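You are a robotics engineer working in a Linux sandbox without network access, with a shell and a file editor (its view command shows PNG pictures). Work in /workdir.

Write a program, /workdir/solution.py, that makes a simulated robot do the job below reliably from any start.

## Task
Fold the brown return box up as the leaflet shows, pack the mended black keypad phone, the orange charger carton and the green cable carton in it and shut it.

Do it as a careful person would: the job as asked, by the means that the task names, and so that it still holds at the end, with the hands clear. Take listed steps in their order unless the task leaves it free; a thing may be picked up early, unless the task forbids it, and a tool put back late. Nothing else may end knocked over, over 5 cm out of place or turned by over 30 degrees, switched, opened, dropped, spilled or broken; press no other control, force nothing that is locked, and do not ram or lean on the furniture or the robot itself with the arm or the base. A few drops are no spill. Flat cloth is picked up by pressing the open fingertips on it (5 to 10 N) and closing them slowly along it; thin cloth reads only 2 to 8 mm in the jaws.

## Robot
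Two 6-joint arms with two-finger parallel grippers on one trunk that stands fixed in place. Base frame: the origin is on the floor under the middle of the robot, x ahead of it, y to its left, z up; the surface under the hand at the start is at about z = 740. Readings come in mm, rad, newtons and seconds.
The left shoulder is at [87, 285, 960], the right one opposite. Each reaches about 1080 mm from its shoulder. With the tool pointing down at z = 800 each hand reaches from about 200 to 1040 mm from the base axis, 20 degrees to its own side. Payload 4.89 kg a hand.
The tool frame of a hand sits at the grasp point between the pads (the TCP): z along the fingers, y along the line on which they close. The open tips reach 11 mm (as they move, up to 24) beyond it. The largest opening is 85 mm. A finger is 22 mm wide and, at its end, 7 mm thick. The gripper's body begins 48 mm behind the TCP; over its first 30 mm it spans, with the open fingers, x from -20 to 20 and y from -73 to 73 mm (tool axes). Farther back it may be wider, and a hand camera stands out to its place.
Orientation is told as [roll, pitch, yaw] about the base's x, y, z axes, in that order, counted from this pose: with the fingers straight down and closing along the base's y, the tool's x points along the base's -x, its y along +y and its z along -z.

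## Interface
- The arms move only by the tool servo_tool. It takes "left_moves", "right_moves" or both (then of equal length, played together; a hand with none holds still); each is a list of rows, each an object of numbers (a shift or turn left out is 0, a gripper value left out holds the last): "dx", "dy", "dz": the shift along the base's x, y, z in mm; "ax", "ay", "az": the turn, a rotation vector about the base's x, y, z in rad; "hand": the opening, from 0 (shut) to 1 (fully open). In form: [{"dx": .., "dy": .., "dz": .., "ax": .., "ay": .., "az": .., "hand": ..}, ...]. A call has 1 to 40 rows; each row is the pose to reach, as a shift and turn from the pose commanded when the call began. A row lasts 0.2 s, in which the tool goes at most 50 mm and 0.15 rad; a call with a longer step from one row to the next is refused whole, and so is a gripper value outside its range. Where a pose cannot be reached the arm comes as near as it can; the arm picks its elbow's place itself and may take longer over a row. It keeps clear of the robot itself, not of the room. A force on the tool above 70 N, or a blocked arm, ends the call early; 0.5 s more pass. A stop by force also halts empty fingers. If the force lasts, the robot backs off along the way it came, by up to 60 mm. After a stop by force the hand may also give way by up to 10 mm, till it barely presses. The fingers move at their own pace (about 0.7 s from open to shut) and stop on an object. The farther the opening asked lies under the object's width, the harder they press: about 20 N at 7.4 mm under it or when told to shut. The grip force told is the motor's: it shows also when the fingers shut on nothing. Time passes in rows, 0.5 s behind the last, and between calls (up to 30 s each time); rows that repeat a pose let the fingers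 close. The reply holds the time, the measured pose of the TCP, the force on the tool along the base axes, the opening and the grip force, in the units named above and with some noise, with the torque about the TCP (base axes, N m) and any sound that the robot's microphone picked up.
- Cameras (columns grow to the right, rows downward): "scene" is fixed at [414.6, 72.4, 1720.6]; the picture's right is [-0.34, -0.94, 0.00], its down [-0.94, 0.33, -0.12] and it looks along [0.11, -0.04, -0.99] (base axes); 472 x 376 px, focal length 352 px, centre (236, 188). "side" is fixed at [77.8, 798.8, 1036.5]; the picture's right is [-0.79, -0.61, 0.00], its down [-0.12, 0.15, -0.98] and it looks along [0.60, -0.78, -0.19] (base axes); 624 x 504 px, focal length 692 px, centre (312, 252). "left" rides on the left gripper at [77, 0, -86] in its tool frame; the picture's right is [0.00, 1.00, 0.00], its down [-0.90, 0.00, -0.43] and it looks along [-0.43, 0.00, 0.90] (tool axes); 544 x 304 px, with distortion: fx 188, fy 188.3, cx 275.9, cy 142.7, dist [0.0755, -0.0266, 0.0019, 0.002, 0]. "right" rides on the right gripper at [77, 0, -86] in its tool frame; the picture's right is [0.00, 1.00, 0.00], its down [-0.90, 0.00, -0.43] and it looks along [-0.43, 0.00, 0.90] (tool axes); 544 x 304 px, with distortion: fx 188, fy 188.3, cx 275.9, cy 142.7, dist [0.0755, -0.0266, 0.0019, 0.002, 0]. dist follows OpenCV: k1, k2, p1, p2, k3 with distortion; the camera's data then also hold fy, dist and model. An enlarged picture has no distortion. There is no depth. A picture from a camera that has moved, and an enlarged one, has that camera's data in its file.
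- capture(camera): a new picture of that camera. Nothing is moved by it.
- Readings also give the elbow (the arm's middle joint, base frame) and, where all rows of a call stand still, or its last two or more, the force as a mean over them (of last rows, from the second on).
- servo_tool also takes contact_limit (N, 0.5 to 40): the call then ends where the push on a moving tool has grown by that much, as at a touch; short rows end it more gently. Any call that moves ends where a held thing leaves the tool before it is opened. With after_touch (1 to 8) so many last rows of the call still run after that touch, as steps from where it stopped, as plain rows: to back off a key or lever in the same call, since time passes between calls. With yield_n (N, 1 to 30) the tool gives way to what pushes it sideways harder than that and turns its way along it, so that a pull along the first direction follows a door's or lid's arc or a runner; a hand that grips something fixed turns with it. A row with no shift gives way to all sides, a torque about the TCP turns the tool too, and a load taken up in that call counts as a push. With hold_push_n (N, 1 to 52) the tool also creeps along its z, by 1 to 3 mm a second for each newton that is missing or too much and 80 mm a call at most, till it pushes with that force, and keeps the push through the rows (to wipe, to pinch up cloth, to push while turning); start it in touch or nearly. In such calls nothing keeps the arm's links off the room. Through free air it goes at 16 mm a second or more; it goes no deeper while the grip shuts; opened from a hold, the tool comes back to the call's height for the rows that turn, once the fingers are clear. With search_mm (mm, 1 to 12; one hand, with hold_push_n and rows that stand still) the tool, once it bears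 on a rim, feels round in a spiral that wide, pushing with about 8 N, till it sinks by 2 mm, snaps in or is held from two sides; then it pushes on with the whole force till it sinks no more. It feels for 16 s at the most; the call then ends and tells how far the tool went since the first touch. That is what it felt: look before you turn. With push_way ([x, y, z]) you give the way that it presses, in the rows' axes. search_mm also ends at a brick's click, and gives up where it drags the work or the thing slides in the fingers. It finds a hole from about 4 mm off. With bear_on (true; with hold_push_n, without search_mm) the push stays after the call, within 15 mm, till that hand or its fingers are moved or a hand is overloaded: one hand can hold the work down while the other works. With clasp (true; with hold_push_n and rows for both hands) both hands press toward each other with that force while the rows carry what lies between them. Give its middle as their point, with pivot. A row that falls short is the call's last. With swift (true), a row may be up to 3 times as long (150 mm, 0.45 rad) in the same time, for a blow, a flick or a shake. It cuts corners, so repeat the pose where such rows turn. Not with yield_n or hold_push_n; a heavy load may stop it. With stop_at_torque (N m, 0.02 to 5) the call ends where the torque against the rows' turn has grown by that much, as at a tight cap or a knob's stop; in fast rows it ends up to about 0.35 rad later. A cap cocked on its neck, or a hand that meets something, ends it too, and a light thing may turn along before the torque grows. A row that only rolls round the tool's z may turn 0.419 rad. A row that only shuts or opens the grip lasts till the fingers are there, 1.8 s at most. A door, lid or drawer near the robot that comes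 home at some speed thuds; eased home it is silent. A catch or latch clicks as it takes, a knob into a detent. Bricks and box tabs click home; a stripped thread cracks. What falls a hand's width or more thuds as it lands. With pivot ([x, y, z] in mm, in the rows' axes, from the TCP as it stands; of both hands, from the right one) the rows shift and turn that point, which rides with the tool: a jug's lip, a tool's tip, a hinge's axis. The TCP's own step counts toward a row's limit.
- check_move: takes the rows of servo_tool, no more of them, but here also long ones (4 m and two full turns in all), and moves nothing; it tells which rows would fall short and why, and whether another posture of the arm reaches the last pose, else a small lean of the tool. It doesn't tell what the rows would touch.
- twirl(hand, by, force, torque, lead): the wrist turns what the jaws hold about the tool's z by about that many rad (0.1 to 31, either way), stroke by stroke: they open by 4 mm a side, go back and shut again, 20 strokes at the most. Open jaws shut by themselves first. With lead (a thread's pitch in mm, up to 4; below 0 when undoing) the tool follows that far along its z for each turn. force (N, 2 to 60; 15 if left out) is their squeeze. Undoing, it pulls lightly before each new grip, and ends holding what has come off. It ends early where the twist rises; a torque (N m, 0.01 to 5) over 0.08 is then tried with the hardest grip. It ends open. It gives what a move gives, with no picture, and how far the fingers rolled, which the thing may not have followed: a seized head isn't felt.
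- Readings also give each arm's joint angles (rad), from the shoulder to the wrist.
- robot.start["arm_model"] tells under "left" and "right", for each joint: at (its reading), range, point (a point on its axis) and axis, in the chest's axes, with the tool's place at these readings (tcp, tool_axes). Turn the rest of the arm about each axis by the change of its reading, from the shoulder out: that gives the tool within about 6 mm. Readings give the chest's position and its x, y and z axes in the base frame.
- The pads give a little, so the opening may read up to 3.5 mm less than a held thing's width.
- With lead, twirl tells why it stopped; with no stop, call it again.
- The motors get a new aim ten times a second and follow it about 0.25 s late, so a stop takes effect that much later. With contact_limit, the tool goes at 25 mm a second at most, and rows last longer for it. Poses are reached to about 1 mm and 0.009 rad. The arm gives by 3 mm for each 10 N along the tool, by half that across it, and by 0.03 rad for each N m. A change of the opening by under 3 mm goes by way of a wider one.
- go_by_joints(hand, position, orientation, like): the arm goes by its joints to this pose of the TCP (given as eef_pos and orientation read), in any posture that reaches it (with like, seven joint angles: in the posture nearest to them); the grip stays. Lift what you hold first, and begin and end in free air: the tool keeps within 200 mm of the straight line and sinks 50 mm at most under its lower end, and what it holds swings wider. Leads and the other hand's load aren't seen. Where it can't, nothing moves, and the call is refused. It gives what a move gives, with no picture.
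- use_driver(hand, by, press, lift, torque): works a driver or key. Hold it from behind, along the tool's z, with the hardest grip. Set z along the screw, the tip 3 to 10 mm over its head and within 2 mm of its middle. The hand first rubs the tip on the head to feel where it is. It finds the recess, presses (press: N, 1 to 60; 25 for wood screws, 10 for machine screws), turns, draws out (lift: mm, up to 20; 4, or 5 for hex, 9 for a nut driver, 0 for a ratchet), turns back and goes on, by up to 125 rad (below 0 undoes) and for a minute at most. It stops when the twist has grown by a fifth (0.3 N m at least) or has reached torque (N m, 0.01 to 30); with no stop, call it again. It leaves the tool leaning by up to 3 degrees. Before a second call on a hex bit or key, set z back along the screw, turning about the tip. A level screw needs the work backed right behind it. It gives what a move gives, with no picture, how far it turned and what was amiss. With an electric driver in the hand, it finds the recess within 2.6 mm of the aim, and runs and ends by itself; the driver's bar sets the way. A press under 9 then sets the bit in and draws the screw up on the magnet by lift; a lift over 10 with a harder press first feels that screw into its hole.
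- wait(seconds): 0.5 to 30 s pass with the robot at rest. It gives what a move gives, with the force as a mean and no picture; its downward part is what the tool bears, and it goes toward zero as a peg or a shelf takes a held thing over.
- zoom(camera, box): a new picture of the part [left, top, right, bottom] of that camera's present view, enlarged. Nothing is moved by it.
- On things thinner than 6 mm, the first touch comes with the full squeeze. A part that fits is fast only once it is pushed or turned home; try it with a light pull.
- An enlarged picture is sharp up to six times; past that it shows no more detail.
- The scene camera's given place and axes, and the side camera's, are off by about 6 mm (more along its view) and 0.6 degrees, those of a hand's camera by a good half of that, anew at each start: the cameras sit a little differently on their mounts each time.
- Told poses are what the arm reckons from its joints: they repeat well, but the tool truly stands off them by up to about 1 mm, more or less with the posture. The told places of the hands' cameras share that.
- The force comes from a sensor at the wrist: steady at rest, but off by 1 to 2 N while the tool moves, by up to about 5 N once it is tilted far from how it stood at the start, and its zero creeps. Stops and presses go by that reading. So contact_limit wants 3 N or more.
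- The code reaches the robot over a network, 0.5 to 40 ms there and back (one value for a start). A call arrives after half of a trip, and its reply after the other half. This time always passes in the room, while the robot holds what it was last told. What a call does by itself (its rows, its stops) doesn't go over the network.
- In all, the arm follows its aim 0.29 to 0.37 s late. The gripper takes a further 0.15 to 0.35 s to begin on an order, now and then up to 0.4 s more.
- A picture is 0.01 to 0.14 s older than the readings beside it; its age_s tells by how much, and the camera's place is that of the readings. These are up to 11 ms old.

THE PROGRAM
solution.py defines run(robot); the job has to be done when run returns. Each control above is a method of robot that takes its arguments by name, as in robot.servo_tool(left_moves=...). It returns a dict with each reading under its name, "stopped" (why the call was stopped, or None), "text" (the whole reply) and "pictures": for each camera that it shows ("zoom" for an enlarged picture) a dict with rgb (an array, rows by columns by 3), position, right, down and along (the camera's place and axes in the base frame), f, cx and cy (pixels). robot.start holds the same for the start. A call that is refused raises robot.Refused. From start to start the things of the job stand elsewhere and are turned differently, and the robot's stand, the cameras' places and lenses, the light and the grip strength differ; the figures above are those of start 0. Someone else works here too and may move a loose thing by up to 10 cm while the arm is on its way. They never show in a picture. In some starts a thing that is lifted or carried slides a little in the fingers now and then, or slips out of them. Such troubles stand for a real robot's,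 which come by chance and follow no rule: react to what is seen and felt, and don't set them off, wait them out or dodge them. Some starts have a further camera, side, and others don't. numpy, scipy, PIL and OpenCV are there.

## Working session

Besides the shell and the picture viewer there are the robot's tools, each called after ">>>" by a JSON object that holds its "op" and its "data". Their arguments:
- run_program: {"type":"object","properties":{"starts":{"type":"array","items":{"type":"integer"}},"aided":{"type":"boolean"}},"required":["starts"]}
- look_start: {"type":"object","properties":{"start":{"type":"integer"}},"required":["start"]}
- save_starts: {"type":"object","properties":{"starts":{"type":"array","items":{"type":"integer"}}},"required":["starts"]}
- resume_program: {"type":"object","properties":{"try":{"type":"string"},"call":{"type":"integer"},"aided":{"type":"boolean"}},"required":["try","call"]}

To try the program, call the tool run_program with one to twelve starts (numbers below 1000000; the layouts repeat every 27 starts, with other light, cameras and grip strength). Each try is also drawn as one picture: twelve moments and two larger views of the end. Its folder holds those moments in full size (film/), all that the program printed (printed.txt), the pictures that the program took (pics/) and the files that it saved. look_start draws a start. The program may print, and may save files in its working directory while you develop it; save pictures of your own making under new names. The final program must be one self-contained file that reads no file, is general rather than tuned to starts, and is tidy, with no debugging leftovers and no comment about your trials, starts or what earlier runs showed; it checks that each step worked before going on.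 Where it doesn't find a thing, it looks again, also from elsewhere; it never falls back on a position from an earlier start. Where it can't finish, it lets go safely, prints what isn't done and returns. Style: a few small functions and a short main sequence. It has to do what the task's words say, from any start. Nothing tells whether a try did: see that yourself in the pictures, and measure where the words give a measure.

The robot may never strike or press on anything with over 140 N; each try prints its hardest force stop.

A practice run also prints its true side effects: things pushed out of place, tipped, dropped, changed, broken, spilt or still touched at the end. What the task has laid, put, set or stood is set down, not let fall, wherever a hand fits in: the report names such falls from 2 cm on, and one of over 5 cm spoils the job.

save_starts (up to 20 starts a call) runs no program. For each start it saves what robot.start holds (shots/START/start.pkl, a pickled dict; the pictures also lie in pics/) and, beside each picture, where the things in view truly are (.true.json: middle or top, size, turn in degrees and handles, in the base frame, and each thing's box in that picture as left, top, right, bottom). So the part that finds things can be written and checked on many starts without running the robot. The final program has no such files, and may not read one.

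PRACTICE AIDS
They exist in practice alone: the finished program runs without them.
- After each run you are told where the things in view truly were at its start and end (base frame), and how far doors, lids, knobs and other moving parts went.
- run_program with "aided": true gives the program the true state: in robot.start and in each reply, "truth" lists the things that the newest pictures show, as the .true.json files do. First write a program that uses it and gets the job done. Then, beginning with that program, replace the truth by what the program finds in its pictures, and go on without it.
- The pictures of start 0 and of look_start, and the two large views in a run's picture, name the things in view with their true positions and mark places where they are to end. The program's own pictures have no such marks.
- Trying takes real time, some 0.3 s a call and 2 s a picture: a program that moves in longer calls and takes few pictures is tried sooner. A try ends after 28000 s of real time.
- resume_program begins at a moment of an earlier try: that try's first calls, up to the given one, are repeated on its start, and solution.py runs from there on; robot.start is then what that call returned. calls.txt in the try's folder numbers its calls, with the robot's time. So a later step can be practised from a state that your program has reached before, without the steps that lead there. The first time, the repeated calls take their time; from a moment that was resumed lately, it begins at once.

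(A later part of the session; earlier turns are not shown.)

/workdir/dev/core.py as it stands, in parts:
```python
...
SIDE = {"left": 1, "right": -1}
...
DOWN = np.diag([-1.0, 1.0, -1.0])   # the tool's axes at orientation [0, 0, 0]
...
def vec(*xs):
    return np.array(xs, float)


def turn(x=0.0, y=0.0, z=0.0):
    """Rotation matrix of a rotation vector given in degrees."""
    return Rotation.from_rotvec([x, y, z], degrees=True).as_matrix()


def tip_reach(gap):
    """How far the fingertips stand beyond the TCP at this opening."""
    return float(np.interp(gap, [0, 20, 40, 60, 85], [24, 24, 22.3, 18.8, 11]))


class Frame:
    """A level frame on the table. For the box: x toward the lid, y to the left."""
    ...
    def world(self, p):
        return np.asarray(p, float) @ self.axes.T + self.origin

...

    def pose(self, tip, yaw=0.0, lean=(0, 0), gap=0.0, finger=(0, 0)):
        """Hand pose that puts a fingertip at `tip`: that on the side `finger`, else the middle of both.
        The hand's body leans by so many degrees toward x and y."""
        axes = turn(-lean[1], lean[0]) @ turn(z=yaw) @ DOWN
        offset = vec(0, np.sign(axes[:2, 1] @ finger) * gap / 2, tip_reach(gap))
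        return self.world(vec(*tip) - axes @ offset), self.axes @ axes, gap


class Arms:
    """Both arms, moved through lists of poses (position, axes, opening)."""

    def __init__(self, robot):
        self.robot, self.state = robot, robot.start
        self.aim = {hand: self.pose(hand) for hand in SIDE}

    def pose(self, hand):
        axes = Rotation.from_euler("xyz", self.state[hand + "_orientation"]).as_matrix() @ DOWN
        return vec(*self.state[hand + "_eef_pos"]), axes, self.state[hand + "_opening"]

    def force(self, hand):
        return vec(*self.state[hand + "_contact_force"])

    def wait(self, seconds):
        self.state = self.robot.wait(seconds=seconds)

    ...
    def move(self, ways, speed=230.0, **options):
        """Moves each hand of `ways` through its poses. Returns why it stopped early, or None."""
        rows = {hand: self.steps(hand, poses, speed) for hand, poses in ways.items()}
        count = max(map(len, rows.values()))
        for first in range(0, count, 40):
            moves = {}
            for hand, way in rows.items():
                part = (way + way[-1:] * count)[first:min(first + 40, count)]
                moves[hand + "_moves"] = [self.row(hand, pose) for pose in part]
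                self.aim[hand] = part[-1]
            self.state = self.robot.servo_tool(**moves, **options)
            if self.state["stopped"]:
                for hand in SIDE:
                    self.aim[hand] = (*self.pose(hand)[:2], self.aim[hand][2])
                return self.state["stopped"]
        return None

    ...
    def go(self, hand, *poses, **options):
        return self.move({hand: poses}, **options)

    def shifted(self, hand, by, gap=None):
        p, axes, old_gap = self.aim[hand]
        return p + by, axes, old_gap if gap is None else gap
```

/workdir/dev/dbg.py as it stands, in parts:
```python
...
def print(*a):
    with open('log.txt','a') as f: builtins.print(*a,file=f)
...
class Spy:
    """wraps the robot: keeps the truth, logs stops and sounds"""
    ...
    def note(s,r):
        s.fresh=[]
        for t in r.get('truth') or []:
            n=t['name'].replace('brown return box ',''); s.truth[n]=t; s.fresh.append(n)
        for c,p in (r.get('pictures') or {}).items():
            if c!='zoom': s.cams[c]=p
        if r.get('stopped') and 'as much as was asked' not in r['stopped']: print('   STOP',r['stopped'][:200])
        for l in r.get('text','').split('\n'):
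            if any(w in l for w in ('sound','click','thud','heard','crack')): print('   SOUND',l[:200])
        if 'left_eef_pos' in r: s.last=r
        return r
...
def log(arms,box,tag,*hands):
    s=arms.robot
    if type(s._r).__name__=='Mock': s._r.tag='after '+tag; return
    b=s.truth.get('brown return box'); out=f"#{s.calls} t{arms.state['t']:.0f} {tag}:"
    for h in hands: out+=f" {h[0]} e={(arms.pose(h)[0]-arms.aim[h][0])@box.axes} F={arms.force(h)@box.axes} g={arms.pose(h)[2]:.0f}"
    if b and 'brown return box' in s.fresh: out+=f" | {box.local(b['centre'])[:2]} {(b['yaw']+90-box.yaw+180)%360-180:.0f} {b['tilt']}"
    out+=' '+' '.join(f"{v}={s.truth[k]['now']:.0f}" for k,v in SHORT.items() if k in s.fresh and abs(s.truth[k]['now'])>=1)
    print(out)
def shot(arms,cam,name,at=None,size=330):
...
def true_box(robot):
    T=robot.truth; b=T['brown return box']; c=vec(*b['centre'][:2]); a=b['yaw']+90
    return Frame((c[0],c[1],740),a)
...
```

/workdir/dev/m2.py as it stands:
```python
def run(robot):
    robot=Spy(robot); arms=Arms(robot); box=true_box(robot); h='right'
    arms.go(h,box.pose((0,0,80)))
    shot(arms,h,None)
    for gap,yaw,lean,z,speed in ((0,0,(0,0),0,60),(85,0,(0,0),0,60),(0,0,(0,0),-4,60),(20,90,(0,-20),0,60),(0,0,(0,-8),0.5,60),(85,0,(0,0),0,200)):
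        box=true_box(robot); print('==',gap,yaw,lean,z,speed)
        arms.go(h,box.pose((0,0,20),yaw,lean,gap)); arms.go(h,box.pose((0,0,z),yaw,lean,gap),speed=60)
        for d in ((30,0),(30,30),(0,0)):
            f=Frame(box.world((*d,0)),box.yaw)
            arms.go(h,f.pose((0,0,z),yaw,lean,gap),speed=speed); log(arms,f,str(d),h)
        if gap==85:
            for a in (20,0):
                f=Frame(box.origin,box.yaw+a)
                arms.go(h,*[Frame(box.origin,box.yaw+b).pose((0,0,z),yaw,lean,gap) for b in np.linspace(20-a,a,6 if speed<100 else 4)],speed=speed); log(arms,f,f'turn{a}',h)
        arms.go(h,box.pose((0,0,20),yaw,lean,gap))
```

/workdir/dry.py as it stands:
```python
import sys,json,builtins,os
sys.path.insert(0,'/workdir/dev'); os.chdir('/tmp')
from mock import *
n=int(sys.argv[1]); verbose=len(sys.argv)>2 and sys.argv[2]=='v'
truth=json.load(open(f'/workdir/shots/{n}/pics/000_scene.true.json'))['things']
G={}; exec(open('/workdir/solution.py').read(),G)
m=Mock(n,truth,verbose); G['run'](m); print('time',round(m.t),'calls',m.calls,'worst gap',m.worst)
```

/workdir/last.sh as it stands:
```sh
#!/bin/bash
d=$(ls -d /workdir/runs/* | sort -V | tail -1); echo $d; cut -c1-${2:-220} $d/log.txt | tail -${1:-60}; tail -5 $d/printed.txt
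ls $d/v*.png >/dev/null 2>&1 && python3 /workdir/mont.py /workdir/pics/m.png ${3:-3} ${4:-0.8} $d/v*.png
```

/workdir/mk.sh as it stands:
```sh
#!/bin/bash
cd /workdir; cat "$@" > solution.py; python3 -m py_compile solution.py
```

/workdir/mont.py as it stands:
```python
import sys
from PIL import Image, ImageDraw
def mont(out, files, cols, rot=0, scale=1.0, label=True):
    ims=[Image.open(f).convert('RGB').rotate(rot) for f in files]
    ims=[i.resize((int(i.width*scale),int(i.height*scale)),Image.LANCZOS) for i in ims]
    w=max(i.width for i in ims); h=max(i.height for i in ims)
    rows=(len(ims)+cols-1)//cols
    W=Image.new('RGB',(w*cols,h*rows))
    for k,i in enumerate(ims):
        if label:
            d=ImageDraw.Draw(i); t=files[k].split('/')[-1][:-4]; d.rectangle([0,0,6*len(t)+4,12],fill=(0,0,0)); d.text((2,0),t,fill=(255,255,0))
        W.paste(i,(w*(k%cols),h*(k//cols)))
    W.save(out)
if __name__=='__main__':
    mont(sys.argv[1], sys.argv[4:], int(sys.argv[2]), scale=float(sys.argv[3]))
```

>>> {"op": "run_program", "data": {"starts": [24], "aided": true}}

```text
start 24: the program ran to its end; ended at 53 s after 42 calls; force stops 0; side effects: none; picture: runs/018_start24/film.png
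truly, at the start (base frame, mm): brown return box middle [524.0, 34.0, 741.0], turned -95.0 degrees; mended black keypad phone middle [507.0, -213.0, 748.0], turned -139.0 degrees; brown return box inside top [525.0, 34.0, 743.0], turned -95.0 degrees; orange charger carton middle [645.0, -195.0, 752.0], turned 56.0 degrees; green cable carton middle [777.0, -201.0, 749.0], turned -100.0 degrees; brown return box left side middle [535.0, 153.0, 741.0], turned to 0.0 degrees (shut 90.0, open 0.0); brown return box left back ear middle [619.0, 145.0, 741.0], turned to 0.0 degrees (shut 90.0, open 0.0); brown return box back wall middle [609.0, 26.0, 741.0], turned to -0.0 degrees (shut 90.0, open 0.0); brown return box left front ear middle [448.0, 161.0, 741.0], turned to -0.0 degrees (shut 90.0, open 0.0); yellow polishing cloth middle [503.0, -472.0, 760.0], its own corners [[578.0, -421.0, 741.0], [560.0, -513.0, 743.0], [438.0, -547.0, 741.0], [525.0, -409.0, 750.0]], 24% lying open; brown return box front wall middle [439.0, 41.0, 741.0], turned to -0.0 degrees (shut 90.0, open 0.0); brown return box left lid wing middle [701.0, 127.0, 741.0], turned to 0.0 degrees (shut 90.0, open 0.0); brown return box wall top middle [412.0, 44.0, 741.0], turned to -0.0 degrees (shut 90.0, open 0.0); brown return box lid middle [688.0, 19.0, 741.0], turned to -0.0 degrees (shut 90.0, open 0.0); brown return box inner wall middle [386.0, 46.0, 741.0], turned to -0.0 degrees (shut 90.0, open 0.0); green bench cloth middle [724.0, -476.0, 765.0], its own corners [[644.0, -461.0, 755.0], [642.0, -536.0, 745.0], [688.0, -518.0, 767.0], [749.0, -366.0, 741.0]], 22% lying open
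truly, at the end (base frame, mm): brown return box middle [524.0, 34.0, 741.0], turned -95.0 degrees; mended black keypad phone middle [507.0, -213.0, 748.0], turned -139.0 degrees; brown return box inside top [525.0, 34.0, 743.0], turned -95.0 degrees; orange charger carton middle [645.0, -195.0, 752.0], turned 56.0 degrees; green cable carton middle [777.0, -201.0, 749.0], turned -100.0 degrees; brown return box right side middle [513.0, -86.0, 741.0], turned to 0.0 degrees (shut 90.0, open 0.0); brown return box right front ear middle [426.0, -78.0, 741.0], turned to -0.0 degrees (shut 90.0, open 0.0); brown return box front wall middle [439.0, 41.0, 741.0], turned to -0.0 degrees (shut 90.0, open 0.0); brown return box wall top middle [412.0, 44.0, 741.0], turned to -0.0 degrees (shut 90.0, open 0.0); brown return box right back ear middle [597.0, -93.0, 741.0], turned to 0.0 degrees (shut 90.0, open 0.0); brown return box back wall middle [609.0, 26.0, 741.0], turned to -0.0 degrees (shut 90.0, open 0.0); brown return box inner wall middle [386.0, 46.0, 741.0], turned to -0.0 degrees (shut 90.0, open 0.0); brown return box left side middle [535.0, 153.0, 741.0], turned to 0.0 degrees (shut 90.0, open 0.0); brown return box left front ear middle [448.0, 161.0, 741.0], turned to -0.0 degrees (shut 90.0, open 0.0); brown return box right lid wing middle [681.0, -90.0, 741.0], turned to 0.0 degrees (shut 90.0, open 0.0); brown return box lid middle [688.0, 19.0, 741.0], turned to -0.0 degrees (shut 90.0, open 0.0)
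truly, parts that move: brown return box left side turns from 90 (shut) to 0 (open) degrees: 0 at the start, 0 to 0 on the way, 0 at the end; brown return box left back ear turns from 90 (shut) to 0 (open) degrees: 0 at the start, 0 to 0 on the way, 0 at the end; brown return box back wall turns from 90 (shut) to 0 (open) degrees: -0 at the start, -0 to -0 on the way, -0 at the end; brown return box left front ear turns from 90 (shut) to 0 (open) degrees: -0 at the start, -0 to -0 on the way, -0 at the end; brown return box front wall turns from 90 (shut) to 0 (open) degrees: -0 at the start, -0 to -0 on the way, -0 at the end; brown return box left lid wing turns from 90 (shut) to 0 (open) degrees: 0 at the start, 0 to 0 on the way, 0 at the end; brown return box wall top turns from 90 (shut) to 0 (open) degrees: -0 at the start, -0 to -0 on the way, -0 at the end; brown return box lid turns from 90 (shut) to 0 (open) degrees: -0 at the start, -0 to -0 on the way, -0 at the end
```

```bash
cd /workdir; ./last.sh
```

```text
/workdir/runs/018_start24
== 0 0 (0, 0) 0 60
#5 t5 (30, 0): r e=[-23.8 -33.4  83.4] F=[ 0.6 -0.   0.3] g=0 | [-30.   0.] 0 0 
#6 t6 (30, 30): r e=[-23.7 -63.4  83.4] F=[0.5 0.  0.3] g=0 | [-30. -30.] 0 0 
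#7 t7 (0, 0): r e=[-23.8 -63.   83.1] F=[ 0.2 -0.4  0.2] g=0 | [0. 0.] 0 0 
== 85 0 (0, 0) 0 60
#11 t12 (30, 0): r e=[-24.4 -63.3  82.6] F=[-0.3  0.1 -0.4] g=85 | [-30.   0.] 0 0 
#12 t13 (30, 30): r e=[-24.1 -64.9  83. ] F=[ 0.2 -0.2 -0.2] g=85 | [-30. -30.] 0 0 
#13 t15 (0, 0): r e=[-23.9 -64.7  82.9] F=[0.2 0.1 0.2] g=85 | [0. 0.] 0 0 
#14 t17 turn20: r e=[-44.5 -52.6  82.9] F=[ 0.4 -0.3 -0.6] g=85 | [0. 0.] -20 0 
#15 t18 turn0: r e=[-24.  -64.6  82.9] F=[0.3 0.3 0. ] g=85 | [0. 0.] 0 0 
== 0 0 (0, 0) -4 60
#19 t23 (30, 0): r e=[-24.1 -64.5  83.2] F=[-0.3  0.2  0.3] g=0 | [-30.   0.] 0 0 
#20 t24 (30, 30): r e=[-24.1 -64.6  83.4] F=[ 0.1 -0.4  0.5] g=0 | [-30. -30.] 0 0 
#21 t26 (0, 0): r e=[-24.2 -64.7  82.5] F=[-0.   0.2  0. ] g=0 | [0. 0.] 0 0 
== 20 90 (0, -20) 0 60
#25 t32 (30, 0): r e=[-24.2 -64.3  82.4] F=[-0.4  1.5  0.8] g=20 | [-30.   0.] 0 0 
#26 t33 (30, 30): r e=[-24.5 -64.7  83.1] F=[0.1 1.5 0.8] g=20 | [-30. -30.] 0 0 
#27 t34 (0, 0): r e=[-23.7 -64.5  83.1] F=[-0.   1.3  0.5] g=20 | [0. 0.] 0 0 
== 0 0 (0, -8) 0.5 60
#31 t41 (30, 0): r e=[-24.4 -64.5  82.5] F=[-0.2  0.6  0.4] g=0 | [-30.   0.] 0 0 
#32 t42 (30, 30): r e=[-24.1 -64.9  83.2] F=[-0.   0.2  0.1] g=0 | [-30. -30.] 0 0 
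#33 t44 (0, 0): r e=[-24.3 -64.6  82.9] F=[0.4 0.6 0.5] g=0 | [0. 0.] 0 0 
== 85 0 (0, 0) 0 200
#37 t48 (30, 0): r e=[-23.7 -64.5  83.1] F=[ 0.3 -0.1 -0.5] g=85 | [-30.   0.] 0 0 
#38 t49 (30, 30): r e=[-24.2 -64.7  82.8] F=[ 0.2 -0.4 -0.1] g=85 | [-30. -30.] 0 0 
#39 t50 (0, 0): r e=[-24.2 -64.6  82.5] F=[ 0.3  0.1 -0.1] g=85 | [0. 0.] 0 0 
#40 t51 turn20: r e=[-44.7 -52.2  82.6] F=[ 0.5 -0.   0.2] g=85 | [0. 0.] -20 0 
#41 t52 turn0: r e=[-24.3 -64.4  82.6] F=[0.7 0.5 0.2] g=85 | [0. 0.] 0 0 
```

```bash
cd /workdir; python3 - <<'EOF'
s=open('dev/m2.py').read()
s=s.replace("    arms.go(h,box.pose((0,0,80)))\n","""    arms.go(h,box.pose((0,0,80))); print(arms.state['text']); print([k for k in arms.state])
    arms.aim[h]=arms.pose(h)
    arms.go('left',box.pose((0,350,250),0,(0,0),85))
    arms.go(h,box.pose((0,0,80))); log(arms,box,'there',h)
""")
open('dev/m2.py','w').write(s)
EOF
./mk.sh dev/core.py dev/dbg.py dev/fold1.py dev/m2.py; python3 dry.py 24 | head -3
```

```text
  1 t=  2.3                        r  n= 9 gap= -26 low= 110 lim=1.19 w2=[1.57, 1.57] HANDS
time 49 calls 43 worst gap (np.float64(-25.81305522875704), '')
```

>>> {"op": "run_program", "data": {"starts": [24], "aided": true}}

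```text
start 24: the program ran to its end; ended at 57 s after 44 calls; force stops 0; side effects: none; picture: runs/019_start24/film.png
truly, at the start (base frame, mm): brown return box middle [524.0, 34.0, 741.0], turned -95.0 degrees; mended black keypad phone middle [507.0, -213.0, 748.0], turned -139.0 degrees; brown return box inside top [525.0, 34.0, 743.0], turned -95.0 degrees; orange charger carton middle [645.0, -195.0, 752.0], turned 56.0 degrees; green cable carton middle [777.0, -201.0, 749.0], turned -100.0 degrees; brown return box left side middle [535.0, 153.0, 741.0], turned to 0.0 degrees (shut 90.0, open 0.0); brown return box left back ear middle [619.0, 145.0, 741.0], turned to 0.0 degrees (shut 90.0, open 0.0); brown return box back wall middle [609.0, 26.0, 741.0], turned to -0.0 degrees (shut 90.0, open 0.0); brown return box left front ear middle [448.0, 161.0, 741.0], turned to -0.0 degrees (shut 90.0, open 0.0); yellow polishing cloth middle [503.0, -472.0, 760.0], its own corners [[578.0, -421.0, 741.0], [560.0, -513.0, 743.0], [438.0, -547.0, 741.0], [525.0, -409.0, 750.0]], 24% lying open; brown return box front wall middle [439.0, 41.0, 741.0], turned to -0.0 degrees (shut 90.0, open 0.0); brown return box left lid wing middle [701.0, 127.0, 741.0], turned to 0.0 degrees (shut 90.0, open 0.0); brown return box wall top middle [412.0, 44.0, 741.0], turned to -0.0 degrees (shut 90.0, open 0.0); brown return box lid middle [688.0, 19.0, 741.0], turned to -0.0 degrees (shut 90.0, open 0.0); brown return box inner wall middle [386.0, 46.0, 741.0], turned to -0.0 degrees (shut 90.0, open 0.0); green bench cloth middle [724.0, -476.0, 765.0], its own corners [[644.0, -461.0, 755.0], [642.0, -536.0, 745.0], [688.0, -518.0, 767.0], [749.0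, -366.0, 741.0]], 22% lying open
truly, at the end (base frame, mm): brown return box middle [533.0, 48.0, 741.0], turned -89.0 degrees; mended black keypad phone middle [507.0, -213.0, 748.0], turned -139.0 degrees; brown return box inside top [535.0, 48.0, 743.0], turned -89.0 degrees; orange charger carton middle [645.0, -195.0, 752.0], turned 56.0 degrees; green cable carton middle [777.0, -201.0, 749.0], turned -100.0 degrees; brown return box front wall middle [448.0, 46.0, 742.0], turned to 0.1 degrees (shut 90.0, open 0.0); brown return box back wall middle [619.0, 49.0, 742.0], turned to 0.0 degrees (shut 90.0, open 0.0); brown return box wall top middle [421.0, 46.0, 742.0], turned to 0.0 degrees (shut 90.0, open 0.0); brown return box right side middle [535.0, -72.0, 742.0], turned to 0.3 degrees (shut 90.0, open 0.0); brown return box left side middle [531.0, 168.0, 742.0], turned to 0.3 degrees (shut 90.0, open 0.0); brown return box inner wall middle [395.0, 45.0, 742.0], turned to 0.0 degrees (shut 90.0, open 0.0); brown return box right front ear middle [448.0, -74.0, 742.0], turned to -0.0 degrees (shut 90.0, open 0.0); brown return box right back ear middle [620.0, -71.0, 742.0], turned to 0.3 degrees (shut 90.0, open 0.0); brown return box left front ear middle [444.0, 166.0, 742.0], turned to 0.0 degrees (shut 90.0, open 0.0); brown return box left back ear middle [616.0, 169.0, 742.0], turned to 0.3 degrees (shut 90.0, open 0.0); brown return box lid middle [699.0, 51.0, 742.0], turned to -0.0 degrees (shut 90.0, open 0.0)
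truly, parts that move: brown return box left side turns from 90 (shut) to 0 (open) degrees: 0 at the start, 0 to 0.3 on the way, 0.3 at the end; brown return box left back ear turns from 90 (shut) to 0 (open) degrees: 0 at the start, 0 to 0.3 on the way, 0.3 at the end; brown return box back wall turns from 90 (shut) to 0 (open) degrees: -0 at the start, -0 to 0.1 on the way, 0 at the end; brown return box left front ear turns from 90 (shut) to 0 (open) degrees: -0 at the start, -0 to -0 on the way, 0 at the end; brown return box front wall turns from 90 (shut) to 0 (open) degrees: -0 at the start, -0 to 0.1 on the way, 0.1 at the end; brown return box left lid wing turns from 90 (shut) to 0 (open) degrees: 0 at the start, 0 to 0 on the way, 0 at the end; brown return box wall top turns from 90 (shut) to 0 (open) degrees: -0 at the start, -0 to -0 on the way, 0 at the end; brown return box lid turns from 90 (shut) to 0 (open) degrees: -0 at the start, -0.1 to -0 on the way, -0 at the end
```

```bash
cd /workdir; ./last.sh 80 400
```

```text
/workdir/runs/019_start24
t: 2.5
left_eef_pos: [548.5, 114.4, 1017.2]
left_orientation: [0.0, 0.0, 0.002]
left_contact_force: [-0.2, 0.2, -0.2]
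left_wrist_torque: [-0.02, -0.03, 0.02]
left_opening: 85.1
left_grip_force: 0.0
left_joint angles: [0.325, 0.204, 0.0, 1.669, 1.874, 1.571, 0.325]
left_elbow: [139.8, 385.9, 1376.0]
right_eef_pos: [526.9, 0.9, 859.5]
right_orientation: [-0.002, 0.002, -0.077]
right_contact_force: [0.3, -0.3, 0.3]
right_wrist_torque: [0.05, 0.04, -0.02]
right_opening: 0.0
right_grip_force: 32.7
right_joint angles: [0.518, 0.489, 0.0, 1.719, 2.206, 1.573, 0.595]
right_elbow: [230.1, -315.1, 1335.0]
right hand out of reach, approached as far as the arm can: row 9 (row 9: the arm would meet the other arm; short by 37.0 mm and 0.0 rad)
right joints allow a turn about the tool's z of: [2.443, -3.491]
chest position: [0.0, 0.0, 960.0]
chest axes: [[1.0, 0.0001, 0.0], [-0.0001, 1.0, 0.0], [0.0, 0.0, 1.0]]
['stopped', 'text', 't', 'left_eef_pos', 'left_orientation', 'left_contact_force', 'left_wrist_torque', 'left_opening', 'left_grip_force', 'left_joint angles', 'left_elbow', 'right_eef_pos', 'right_orientation', 'right_contact_force', 'right_wrist_torque', 'right_opening', 'right_grip_force', 'right_joint angles', 'right_elbow', 'right hand out of reach, approached as far as the arm can', "right j
#3 t5 there: r e=[-0.2 -0.6  0.2] F=[ 0.2 -0.1  0.4] g=0 | [0. 0.] 0 0 
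== 0 0 (0, 0) 0 60
#7 t9 (30, 0): r e=[-0.1 -0.3  2.9] F=[-3.1  0.1  7.3] g=0 | [-9.   0.8] 0 0 
#8 t10 (30, 30): r e=[ 0.4 -1.5  2.7] F=[ 0.5 -3.7  8.3] g=0 | [-6.7 -9.9] -1 0 
#9 t11 (0, 0): r e=[1.6 1.  2.9] F=[2.2 1.8 8.8] g=0 | [ 2.1 -0.8] 1 0 
== 85 0 (0, 0) 0 60
#13 t16 (30, 0): r e=[ 0.2 -0.5  2.7] F=[-3.4 -0.7  8.4] g=86 | [-6.1  1.7] 0 0 
#14 t17 (30, 30): r e=[ 0.6 -1.8  2.6] F=[-0.7 -4.   8. ] g=86 | [-4.6 -6.2] -2 0 
#15 t19 (0, 0): r e=[ 0.9 -0.1  2.4] F=[2.1 1.4 5.2] g=86 | [3.6 6.3] 0 0 
#16 t21 turn20: r e=[ 0.4 -0.8  2.5] F=[-1.3  0.1  8.3] g=86 | [3.3 4.3] -18 0 
#17 t22 turn0: r e=[ 0.6 -0.8  2.4] F=[ 0.2 -0.2  6.6] g=86 | [1.6 5.1] 1 0 
== 0 0 (0, 0) -4 60
#21 t27 (30, 0): r e=[-0.4  0.3  6.5] F=[-4.9  0.9 15.5] g=0 | [-6.   1.3] 1 0 
#22 t28 (30, 30): r e=[ 1.4 -1.9  6.7] F=[-1.1 -6.6 16.6] g=0 | [-3.3 -4.6] 0 0 
#23 t30 (0, 0): r e=[2.7 1.5 6.7] F=[ 3.5  4.6 13.2] g=0 | [3.8 4.2] 1 0 
== 20 90 (0, -20) 0 60
#27 t36 (30, 0): r e=[-0.9 -0.2  6.1] F=[-6.5  0.8 15.4] g=21 | [-8.   0.8] 0 0 
#28 t37 (30, 30): r e=[ 2.2 -2.7  6.4] F=[ 0.5 -4.5 15.8] g=20 | [-4.  -2.1] 0 0 
#29 t39 (0, 0): r e=[2.5 1.5 6.4] F=[ 3.   5.2 14.2] g=20 | [2.9 4.1] 1 0 
== 0 0 (0, -8) 0.5 60
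#33 t45 (30, 0): r e=[-0.  -0.3  2.6] F=[-3.   0.3  7.5] g=0 | [-9.   0.4] 0 0 
#34 t46 (30, 30): r e=[ 0.5 -0.9  2.6] F=[-0.4 -2.2  7.6] g=0 | [-7.5 -3.6] -1 0 
#35 t48 (0, 0): r e=[1.3 0.5 2.5] F=[2.2 2.6 6.8] g=0 | [-1.1  3. ] 0 0 
== 85 0 (0, 0) 0 200
#39 t52 (30, 0): r e=[-0.1 -0.4  2.6] F=[-4.1  0.1  8.7] g=86 | [-8.   0.4] 0 0 
#40 t53 (30, 30): r e=[ 1.6 -1.   2.7] F=[ 0.8 -2.8  7.1] g=86 | [ -5.3 -11.6] -1 0 
#41 t54 (0, 0): r e=[1.4 0.4 2.4] F=[2.1 2.  5.5] g=86 | [4.  1.1] 2 0 
#42 t55 turn20: r e=[1.2 0.2 2.5] F=[1.  0.4 7.2] g=86 | [ 3.2 -0. ] -18 0 
#43 t56 turn0: r e=[ 1.5 -0.1  2.6] F=[ 1.8 -0.7  7.3] g=86 | [3.  1.1] 2 0 
```

```bash
cd /workdir
python3 - <<'EOF'
s=open('dev/core.py').read()
i=s.index('    def pose(self, tip'); j=s.index('class Arms')
s=s[:i]+'''    def pose(self, point, yaw=0.0, lean=(0, 0), gap=0.0, touch=(0, 0)):
        """Hand pose that puts the fingertips at `point`: their middle, or the spot `touch` (x, y) beside it.
        The hand's body leans by so many degrees toward x and y."""
        tilt = turn(-lean[1], lean[0])
        tcp = vec(*point) - tilt @ vec(*touch, -tip_reach(gap))
        return self.world(tcp), self.axes @ tilt @ turn(z=yaw) @ DOWN, gap


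'''+s[j:]
s=s.replace('''            if self.state["stopped"]:
                for hand in SIDE:
                    self.aim[hand] = (*self.pose(hand)[:2], self.aim[hand][2])
                return self.state["stopped"]
''','''            short = [hand for hand in ways if hand + " hand out of reach" in self.state["text"]]
            if self.state["stopped"] or short:
                for hand in SIDE if self.state["stopped"] else ways:
                    self.aim[hand] = (*self.pose(hand)[:2], self.aim[hand][2])
                return self.state["stopped"] or "out of reach"
''')
s=s.replace('''    def shifted(''','''    def both(self, way, **options):
        """Moves both hands; `way` gives the poses for the left (1) and the right (-1) one."""
        return self.move({hand: way(s) for hand, s in SIDE.items()}, **options)

    def shifted(''')
open('dev/core.py','w').write(s)
s=open('dev/dbg.py').read()
s=s.replace("('sound','click','thud','heard','crack')","('sound','click','thud','heard','crack','out of reach')")
open('dev/dbg.py','w').write(s)
EOF
cat > dev/fold1.py <<'EOF'

FLOOR_X, FLOOR_Y, WALL = 61.5, 96.5, 47.0
EAR_X = 58.2
FRONT = 98.9   # from the front crease to the inner wall's edge


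def polar(radius, angle):
    return radius * vec(np.cos(np.radians(angle)), np.sin(np.radians(angle)))


def between(a, b):
    """Frames from a to b in small steps, turning about the blank's middle."""
    p, q = a.world((48, 0, 0)), b.world((48, 0, 0))
    n = int(max(np.linalg.norm(q - p) / 25, abs(b.yaw - a.yaw) / 6)) + 1
    yaws = np.linspace(a.yaw, b.yaw, n + 1)
    return [Frame(c - turn(z=yaw) @ vec(48, 0, 0), yaw) for c, yaw in zip(np.linspace(p, q, n + 1), yaws)]


def flank(box, s, x, y, z, lean=0.0, flip=1):
    """Pose of a shut hand that touches with the back of its inner finger at (x, +-y, z)."""
    s *= flip
    return box.pose((x, s * y, z), 90 - 90 * flip, (0, s * lean), 0, (0, -7 * s))


def touch_table(arms, at):
    """Feels for the table with both hands. Returns the height of each fingertip that barely touches it."""
    arms.both(lambda s: [at(s, 80)])
    arms.both(lambda s: [at(s, 6)])
    arms.both(lambda s: [at(s, -2)], speed=20)
    return {s: arms.pose(hand)[0][2] - at(s, 0)[0][2] - 0.3 for hand, s in SIDE.items()}


def raise_pair(arms, box, x, crease, width, flip=1):
    """Squeezes two opposite flaps at their edges and lifts them to 80 degrees."""
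    at = lambda s, y, z: flank(box, s, x, crease + y, z, 0, flip)
    low = touch_table(arms, lambda s, z: at(s, width + 9, z))
    log(arms, box, f'touched {low}', 'left', 'right')
    r = width - 3.5
    arms.both(lambda s: [at(s, width + 9, low[s]), at(s, r, low[s])], speed=25)
    log(arms, box, 'squeezed', 'left', 'right')
    rise = [polar(r, a) for a in (4, 8, 13, 18, 24)]
    arms.both(lambda s: [at(s, y, z + low[s]) for y, z in rise], speed=40)
    log(arms, box, 'at24', 'left', 'right')
    rise = [polar(r, a) for a in (32, 40, 50)] + [polar(r - 1, 60), polar(r - 3, 68), polar(r - 6, 75)]
    arms.both(lambda s: [at(s, y, z + low[s]) for y, z in rise], speed=50)
    log(arms, box, 'at80', 'left', 'right')


def overfold(arms, box, x, crease, r, most, seconds):
    at = lambda s, a, r=r: flank(box, s, x, crease + polar(r, a)[0], 2.5 + polar(r, a)[1], np.interp(a, [75, 120], [0, 12]))
    arms.both(lambda s: [at(s, a) for a in np.linspace(88, most, 5)], speed=70)
    log(arms, box, 'overfolded', 'left', 'right')
    arms.wait(seconds)
    arms.both(lambda s: [at(s, a) for a in np.linspace(most - 15, 60, 5)] + [at(s, 55, r + 20), flank(box, s, x, crease + 35, 95)], speed=120)
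    log(arms, box, 'let go', 'left', 'right')


def hold_floor(arms, hand, box):
    """Presses the floor to the table with the fingertips."""
    s = SIDE[hand]
    at = lambda z: box.pose((0, s * 42, z), -90 * s, (0, s * 20), 20)
    arms.go(hand, at(90))
    arms.go(hand, at(16))
    arms.go(hand, at(-1), speed=40)
    log(arms, box, 'hold', hand)


def fold_ear(arms, hand, box, end, most=165):
    """Sweeps the shut fingers round the ear's crease, low down so that the side stays where it is."""
    s = SIDE[hand]
    def at(angle, z=9.0, clear=0.0):
        c, n = polar(1, angle)
        off, lean = 1.5 + 11 * abs(n) + 7 * abs(c) + clear, np.interp(angle, [60, 150], [1, 0])
        tip = end * (EAR_X + 30 * c + off * n), s * (99 - 30 * n + off * c), z
        return box.pose(tip, 0, (end * 8 * lean, s * 20 * lean))
    arms.go(hand, at(0, 90, 38))
    arms.go(hand, at(0, 9, 38), at(0, 9, 20), *[at(a) for a in np.linspace(0, most, 10)], speed=110)
    log(arms, box, 'ear swept', hand)
    arms.go(hand, at(140), at(115), at(90), at(70), at(70), at(70, 40), at(70, 90), speed=200)
    log(arms, box, 'ear done', hand)


def raise_front(arms, hand, box):
    gap, yaw, y = 40.0, -90 * SIDE[hand], 15 * SIDE[hand]
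    at = lambda x, z, lean=0: box.pose((x, y, z), yaw, (-lean, 0), gap, (gap / 2 + 7, 0))
    edge = -FLOOR_X - FRONT
    arms.go(hand, at(edge - 8, 90))
    arms.go(hand, at(edge - 8, 5))
    before = arms.force(hand)
    arms.go(hand, at(edge - 8, -2), speed=20)
    low = arms.pose(hand)[0][2] - at(0, 0)[0][2] - 0.3
    arms.go(hand, at(edge - 8, low))
    r = FRONT - 2
    for _ in range(4):
        arms.go(hand, at(-FLOOR_X - r, low), speed=25)
        push = -(arms.force(hand) - before) @ box.axes[:, 0]
        log(arms, box, f'edge low={low:.1f} push={push:.1f}', hand)
        r += (push - 8) / 2.5
        if push > 5:
            break
    arc = lambda a, r, lean: at(-FLOOR_X - polar(r, a)[0], low + polar(r, a)[1], lean)
    arms.go(hand, arc(0, r, 0), arc(4, r - 0.5, 0), arc(8, r - 1.2, 0), arc(12, r - 2, 0), speed=40)
    log(arms, box, 'front12', hand)
    arms.go(hand, arc(18, r - 3, 0), arc(24, r - 3.5, 3), arc(30, r - 4, 8), speed=50)
    log(arms, box, 'front30', hand)
    arms.go(hand, arc(40, r - 5, 15), arc(50, r - 10, 22), arc(60, 75, 22), speed=60)
    log(arms, box, 'front60', hand)
    shot(arms,'side','f60',box.world((-60,0,30)),260)
    arms.go(hand, arc(70, 60, 22), at(-65, 42, 20), speed=60)
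    log(arms, box, 'front90', hand)
    shot(arms,'side','f90',box.world((-60,0,30)),260)
    arms.go(hand, at(-66, 75, 20), at(-48, 78, 20), at(-35, 70, 10), speed=60)
    log(arms, box, 'over45', hand)
    shot(arms,'side','o45',box.world((-60,0,30)),260)
    arms.go(hand, at(-25, 60, 0), at(-23, 48, 0), speed=60)
    log(arms, box, 'over90', hand)
    shot(arms,'side','o90',box.world((-60,0,30)),260)
    arms.go(hand, at(-23, 30, 0), at(-28, 12, 0), speed=40)
    log(arms, box, 'over150', hand)
    shot(arms,'side','o150',box.world((-60,0,30)),260)
    arms.go(hand, box.pose((-58, y, 12), yaw, (0, 0), 26), speed=40)
    arms.go(hand, box.pose((-58, y, 12), yaw, (0, 0), 0), speed=40)
    log(arms, box, 'pinched', hand)
    arms.go(hand, box.pose((-58, y, 12), yaw, (0, 0), 26), speed=40)
    log(arms, box, 'opened', hand)
    shot(arms,'side','done',box.world((-60,0,30)),260)
EOF
cat > dev/m1.py <<'EOF'
def run(robot):
    robot=Spy(robot); arms=Arms(robot); box=true_box(robot)
    goal=Frame((560,68,740),0)
    arms.both(lambda s:[flank(box,s,20,156,80)])
    shot(arms,'right',None)
    raise_pair(arms,box,20,FLOOR_Y,WALL)
    y,z=polar(37.5,75)
    arms.both(lambda s:[flank(f,s,20,FLOOR_Y+y,z) for f in between(box,goal)],speed=150)
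    box=goal
    log(arms,box,'carried','left','right')
    overfold(arms,box,20,FLOOR_Y,38,133,8)
    shot(arms,'side','sides',box.world((0,0,30)),400)
    hold_floor(arms,'right',box)
    shot(arms,'left',None)
    for end in (1,-1): fold_ear(arms,'left',box,end)
    arms.move({'right':[arms.shifted('right',vec(0,0,80)),box.pose((60,-150,95))],'left':[box.pose((0,70,100),-90,(0,20),20)]})
    hold_floor(arms,'left',box)
    shot(arms,'right',None)
    for end in (1,-1): fold_ear(arms,'right',box,end)
    raise_front(arms,'right',box)
    print('real',time.time()-robot.t0)
EOF
./mk.sh dev/core.py dev/dbg.py dev/fold1.py dev/m1.py; python3 dry.py 24
```

```text
time 81 calls 47 worst gap (np.float64(14.960907184601439), 'after over90')
```

>>> {"op": "run_program", "data": {"starts": [24], "aided": true}}

```text
start 24: the program ran to its end; ended at 92 s after 58 calls; force stops 0; side effects: return box is still touched; picture: runs/020_start24/film.png
truly, at the start (base frame, mm): brown return box middle [524.0, 34.0, 741.0], turned -95.0 degrees; mended black keypad phone middle [507.0, -213.0, 748.0], turned -139.0 degrees; brown return box inside top [525.0, 34.0, 743.0], turned -95.0 degrees; orange charger carton middle [645.0, -195.0, 752.0], turned 56.0 degrees; green cable carton middle [777.0, -201.0, 749.0], turned -100.0 degrees; brown return box left side middle [535.0, 153.0, 741.0], turned to 0.0 degrees (shut 90.0, open 0.0); brown return box left back ear middle [619.0, 145.0, 741.0], turned to 0.0 degrees (shut 90.0, open 0.0); brown return box back wall middle [609.0, 26.0, 741.0], turned to -0.0 degrees (shut 90.0, open 0.0); brown return box left front ear middle [448.0, 161.0, 741.0], turned to -0.0 degrees (shut 90.0,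 open 0.0); yellow polishing cloth middle [503.0, -472.0, 760.0], its own corners [[578.0, -421.0, 741.0], [560.0, -513.0, 743.0], [438.0, -547.0, 741.0], [525.0, -409.0, 750.0]], 24% lying open; brown return box front wall middle [439.0, 41.0, 741.0], turned to -0.0 degrees (shut 90.0, open 0.0); brown return box left lid wing middle [701.0, 127.0, 741.0], turned to 0.0 degrees (shut 90.0, open 0.0); brown return box wall top middle [412.0, 44.0, 741.0], turned to -0.0 degrees (shut 90.0, open 0.0); brown return box lid middle [688.0, 19.0, 741.0], turned to -0.0 degrees (shut 90.0, open 0.0); brown return box inner wall middle [386.0, 46.0, 741.0], turned to -0.0 degrees (shut 90.0, open 0.0); green bench cloth middle [724.0, -476.0, 765.0], its own corners [[644.0, -461.0, 755.0], [642.0, -536.0, 745.0], [688.0, -518.0, 767.0], [749.0, -366.0, 741.0]], 22% lying open
truly, at the end (base frame, mm): brown return box middle [555.0, 151.0, 741.0], turned -88.0 degrees; mended black keypad phone middle [507.0, -213.0, 748.0], turned -139.0 degrees; brown return box inside top [557.0, 151.0, 743.0], turned -88.0 degrees; orange charger carton middle [645.0, -195.0, 752.0], turned 56.0 degrees; green cable carton middle [777.0, -201.0, 749.0], turned -100.0 degrees; brown return box right front ear middle [471.0, 30.0, 750.0], turned to 1.0 degrees (shut 90.0, open 0.0); brown return box right side middle [558.0, 32.0, 750.0], turned to 20.1 degrees (shut 90.0, open 0.0); brown return box back wall middle [640.0, 153.0, 741.0], turned to 0.1 degrees (shut 90.0, open 0.0); brown return box front wall middle [470.0, 148.0, 742.0], turned to 0.0 degrees (shut 90.0, open 0.0); brown return box wall top middle [443.0, 147.0, 742.0], turned to 0.1 degrees (shut 90.0, open 0.0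); brown return box right back ear middle [643.0, 35.0, 749.0], turned to -0.4 degrees (shut 90.0, open 0.0); brown return box inner wall middle [416.0, 147.0, 742.0], turned to 0.1 degrees (shut 90.0, open 0.0); brown return box left side middle [551.0, 267.0, 754.0], turned to 32.8 degrees (shut 90.0, open 0.0); brown return box lid middle [720.0, 156.0, 742.0], turned to -0.1 degrees (shut 90.0, open 0.0); brown return box left back ear middle [636.0, 269.0, 754.0], turned to -0.1 degrees (shut 90.0, open 0.0); brown return box left front ear middle [464.0, 264.0, 754.0], turned to -0.0 degrees (shut 90.0, open 0.0)
truly, parts that move: brown return box left side turns from 90 (shut) to 0 (open) degrees: 0 at the start, 0 to 72.4 on the way, 32.8 at the end; brown return box left back ear turns from 90 (shut) to 0 (open) degrees: 0 at the start, -0.1 to 0 on the way, -0.1 at the end; brown return box back wall turns from 90 (shut) to 0 (open) degrees: -0 at the start, -0.3 to 0.6 on the way, 0.1 at the end; brown return box left front ear turns from 90 (shut) to 0 (open) degrees: -0 at the start, -0 to -0 on the way, -0 at the end; brown return box front wall turns from 90 (shut) to 0 (open) degrees: -0 at the start, -0 to 7.8 on the way, 0 at the end; brown return box left lid wing turns from 90 (shut) to 0 (open) degrees: 0 at the start, 0 to 0.3 on the way, 0.3 at the end; brown return box wall top turns from 90 (shut) to 0 (open) degrees: -0 at the start, -0 to 4.8 on the way, 0.1 at the end; brown return box lid turns from 90 (shut) to 0 (open) degrees: -0 at the start, -0.1 to -0 on the way, -0.1 at the end
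```

```bash
cd /workdir; ./last.sh 80 250 4 0.7
```

```text
/workdir/runs/020_start24
#5 t5 touched {1: np.float64(-0.4000000000000227), -1: np.float64(-0.3)}: l e=[ 0.1 -0.2  1.9] F=[-0.2  0.2  3.6] g=0 r e=[0.2 0.2 2. ] F=[-0.2 -0.3  4.5] g=0 | [0. 0.] 0 0 
#6 t6 squeezed: l e=[0.6 1.4 0.2] F=[-0.   5.9 -0.1] g=0 r e=[-0.  -2.   0.3] F=[-0.2 -6.7  2.7] g=0 | [0. 0.] 0 0 
#7 t8 at24: l e=[ 0.2  4.  -0.1] F=[ 0.1 11.8 -0.4] g=0 r e=[-0.3 -4.  -0.9] F=[  0.4 -12.3  -0.4] g=0 | [0. 0.] 0 0 LS=8 RS=8
#8 t10 at80: l e=[0.3 2.  7.9] F=[-3.9  9.9 19. ] g=0 r e=[ 0.3 -2.6  7.6] F=[ -3.  -10.4  18.9] g=0 | [0. 0.] 0 0 LS=72 RS=70
#9 t11 carried: l e=[-0.4 -0.5 -0.3] F=[ 0.1  0.2 -0.1] g=0 r e=[-1.3  1.2  2.8] F=[-2.9  0.3  8.3] g=0 | [ -3. -26.] 0 0 LS=34 RS=114
#10 t13 overfolded: l e=[ 0.  -0.2  0.4] F=[-0.5  1.  -0.1] g=0 r e=[-0.2 -0.1 -0.7] F=[-0.1  0.5  0.8] g=0 | [-2. 48.] -1 0 LS=34 RS=68
#12 t24 let go: l e=[0.1 0.  0.1] F=[ 0.6  0.2 -0.5] g=0 r e=[0.  0.1 0.6] F=[ 0.5 -0.4 -0.2] g=0 | [-2. 51.] -1 0 LS=34 RS=59
#16 t29 hold: r e=[ 0.3 -1.1  7.3] F=[-2.4 -1.7 17.4] g=20 | [-2. 51.] -1 2 LS=34 RS=2
#19 t34 ear swept: l e=[-0.2 -0.6  0.5] F=[ 0.5  0.4 -0.2] g=0 | [-2. 51.] -1 1 LS=34 RS=1
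#20 t36 ear done: l e=[-0.2  0.   0.7] F=[-1.4  0.  -0.9] g=0 | [-2. 51.] -1 1 LS=34
#22 t42 ear swept: l e=[-0.  -0.1  0.4] F=[0.2 0.6 0.5] g=0 | [-2. 51.] -1 1 LS=34
#23 t44 ear done: l e=[-0.4 -0.2 -0.3] F=[-0.6  0.6 -1.6] g=0 | [-1. 51.] -1 1 LS=34
#27 t51 hold: l e=[ 0.2 -0.6  7.2] F=[-4.6  1.5 16.6] g=20 | [-2. 51.] -1 0 LS=34 RS=19
#30 t56 ear swept: r e=[-0.3  0.3 -0.1] F=[1.5 0.4 0.3] g=0 | [-17.  74.] -6 0 LS=33 RS=15
#31 t58 ear done: r e=[-0.3 -0.1  0. ] F=[0.6 2.1 0.8] g=0 | [-14.  75.] 3 0 LS=33 RS=19 RBE=-1
#33 t63 ear swept: r e=[-0.6 -0.2  0. ] F=[0.1 0.  0. ] g=0 | [-5. 80.] 7 0 LS=33 RS=18 RFE=1
#34 t66 ear done: r e=[-0.6 -0.7  0. ] F=[-0.5  1.2  0.1] g=0 | [-5. 83.] 2 0 LS=33 RS=20 RFE=1
#39 t73 edge low=-0.3 push=2.5: r e=[-1.2  0.   0. ] F=[-1.7  1.3  0.8] g=40 | [-5. 83.] 2 0 LS=33 RS=20 RFE=1
#40 t74 edge low=-0.3 push=3.1: r e=[-0.9 -0.1 -0.3] F=[-2.3 -0.3 -0.2] g=40 | [-5. 83.] 2 0 LS=33 RS=20 RFE=1
#41 t74 edge low=-0.3 push=3.9: r e=[-1.2 -0.1 -0.1] F=[-3.1  0.7 -0.1] g=40 | [-5. 83.] 2 0 LS=33 RS=20 RFE=1
#42 t75 edge low=-0.3 push=3.6: r e=[-1.3 -0.2  0.1] F=[-2.8 -0.9 -0.2] g=40 | [-5. 83.] 2 0 LS=33 RS=20 RFE=1 FW=1
#43 t77 front12: r e=[-1.6 -0.6 -0.5] F=[-3.1 -0.4 -0.6] g=41 | [-5. 83.] 2 0 LS=33 RS=20 RFE=1 FW=8 WT=5 IW=4
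#44 t78 front30: r e=[0.1 0.  0.9] F=[-0.4 -0.6  0.1] g=40 | [-5. 83.] 2 0 LS=33 RS=20 RFE=1
#45 t80 front60: r e=[-0.1 -0.1  0.4] F=[-2.  -0.2 -0.2] g=40 | [-5. 83.] 2 0 LS=33 RS=20 RFE=1
#47 t81 front90: r e=[ 0.1 -0.6 -0.1] F=[-1.5 -0.6  0.3] g=40 | [-5. 83.] 2 0 LS=33 RS=20 RFE=1
#49 t84 over45: r e=[-0.1 -0.2  0.5] F=[-1.1 -0.1  0. ] g=40 | [-5. 83.] 2 0 LS=33 RS=20 RFE=1
#51 t85 over90: r e=[0.  0.  0.2] F=[0.2 0.2 0. ] g=40 | [-5. 83.] 2 0 LS=33 RS=20 RFE=1
#53 t87 over150: r e=[-0.1 -0.3  0.2] F=[ 0.9 -0.2  0.6] g=40 | [-5. 83.] 2 0 LS=33 RS=20 RFE=1
#56 t90 pinched: r e=[-0.6  0.1 -0.3] F=[ 0.3 -0.3  0.1] g=0 | [-5. 83.] 2 0 LS=33 RS=20 RFE=1
#57 t92 opened: r e=[-0.8  0.1  0.3] F=[ 0.7 -0.2  0.2] g=26 | [-5. 83.] 2 0 LS=33 RS=20 RFE=1
real 134.89302611351013
```

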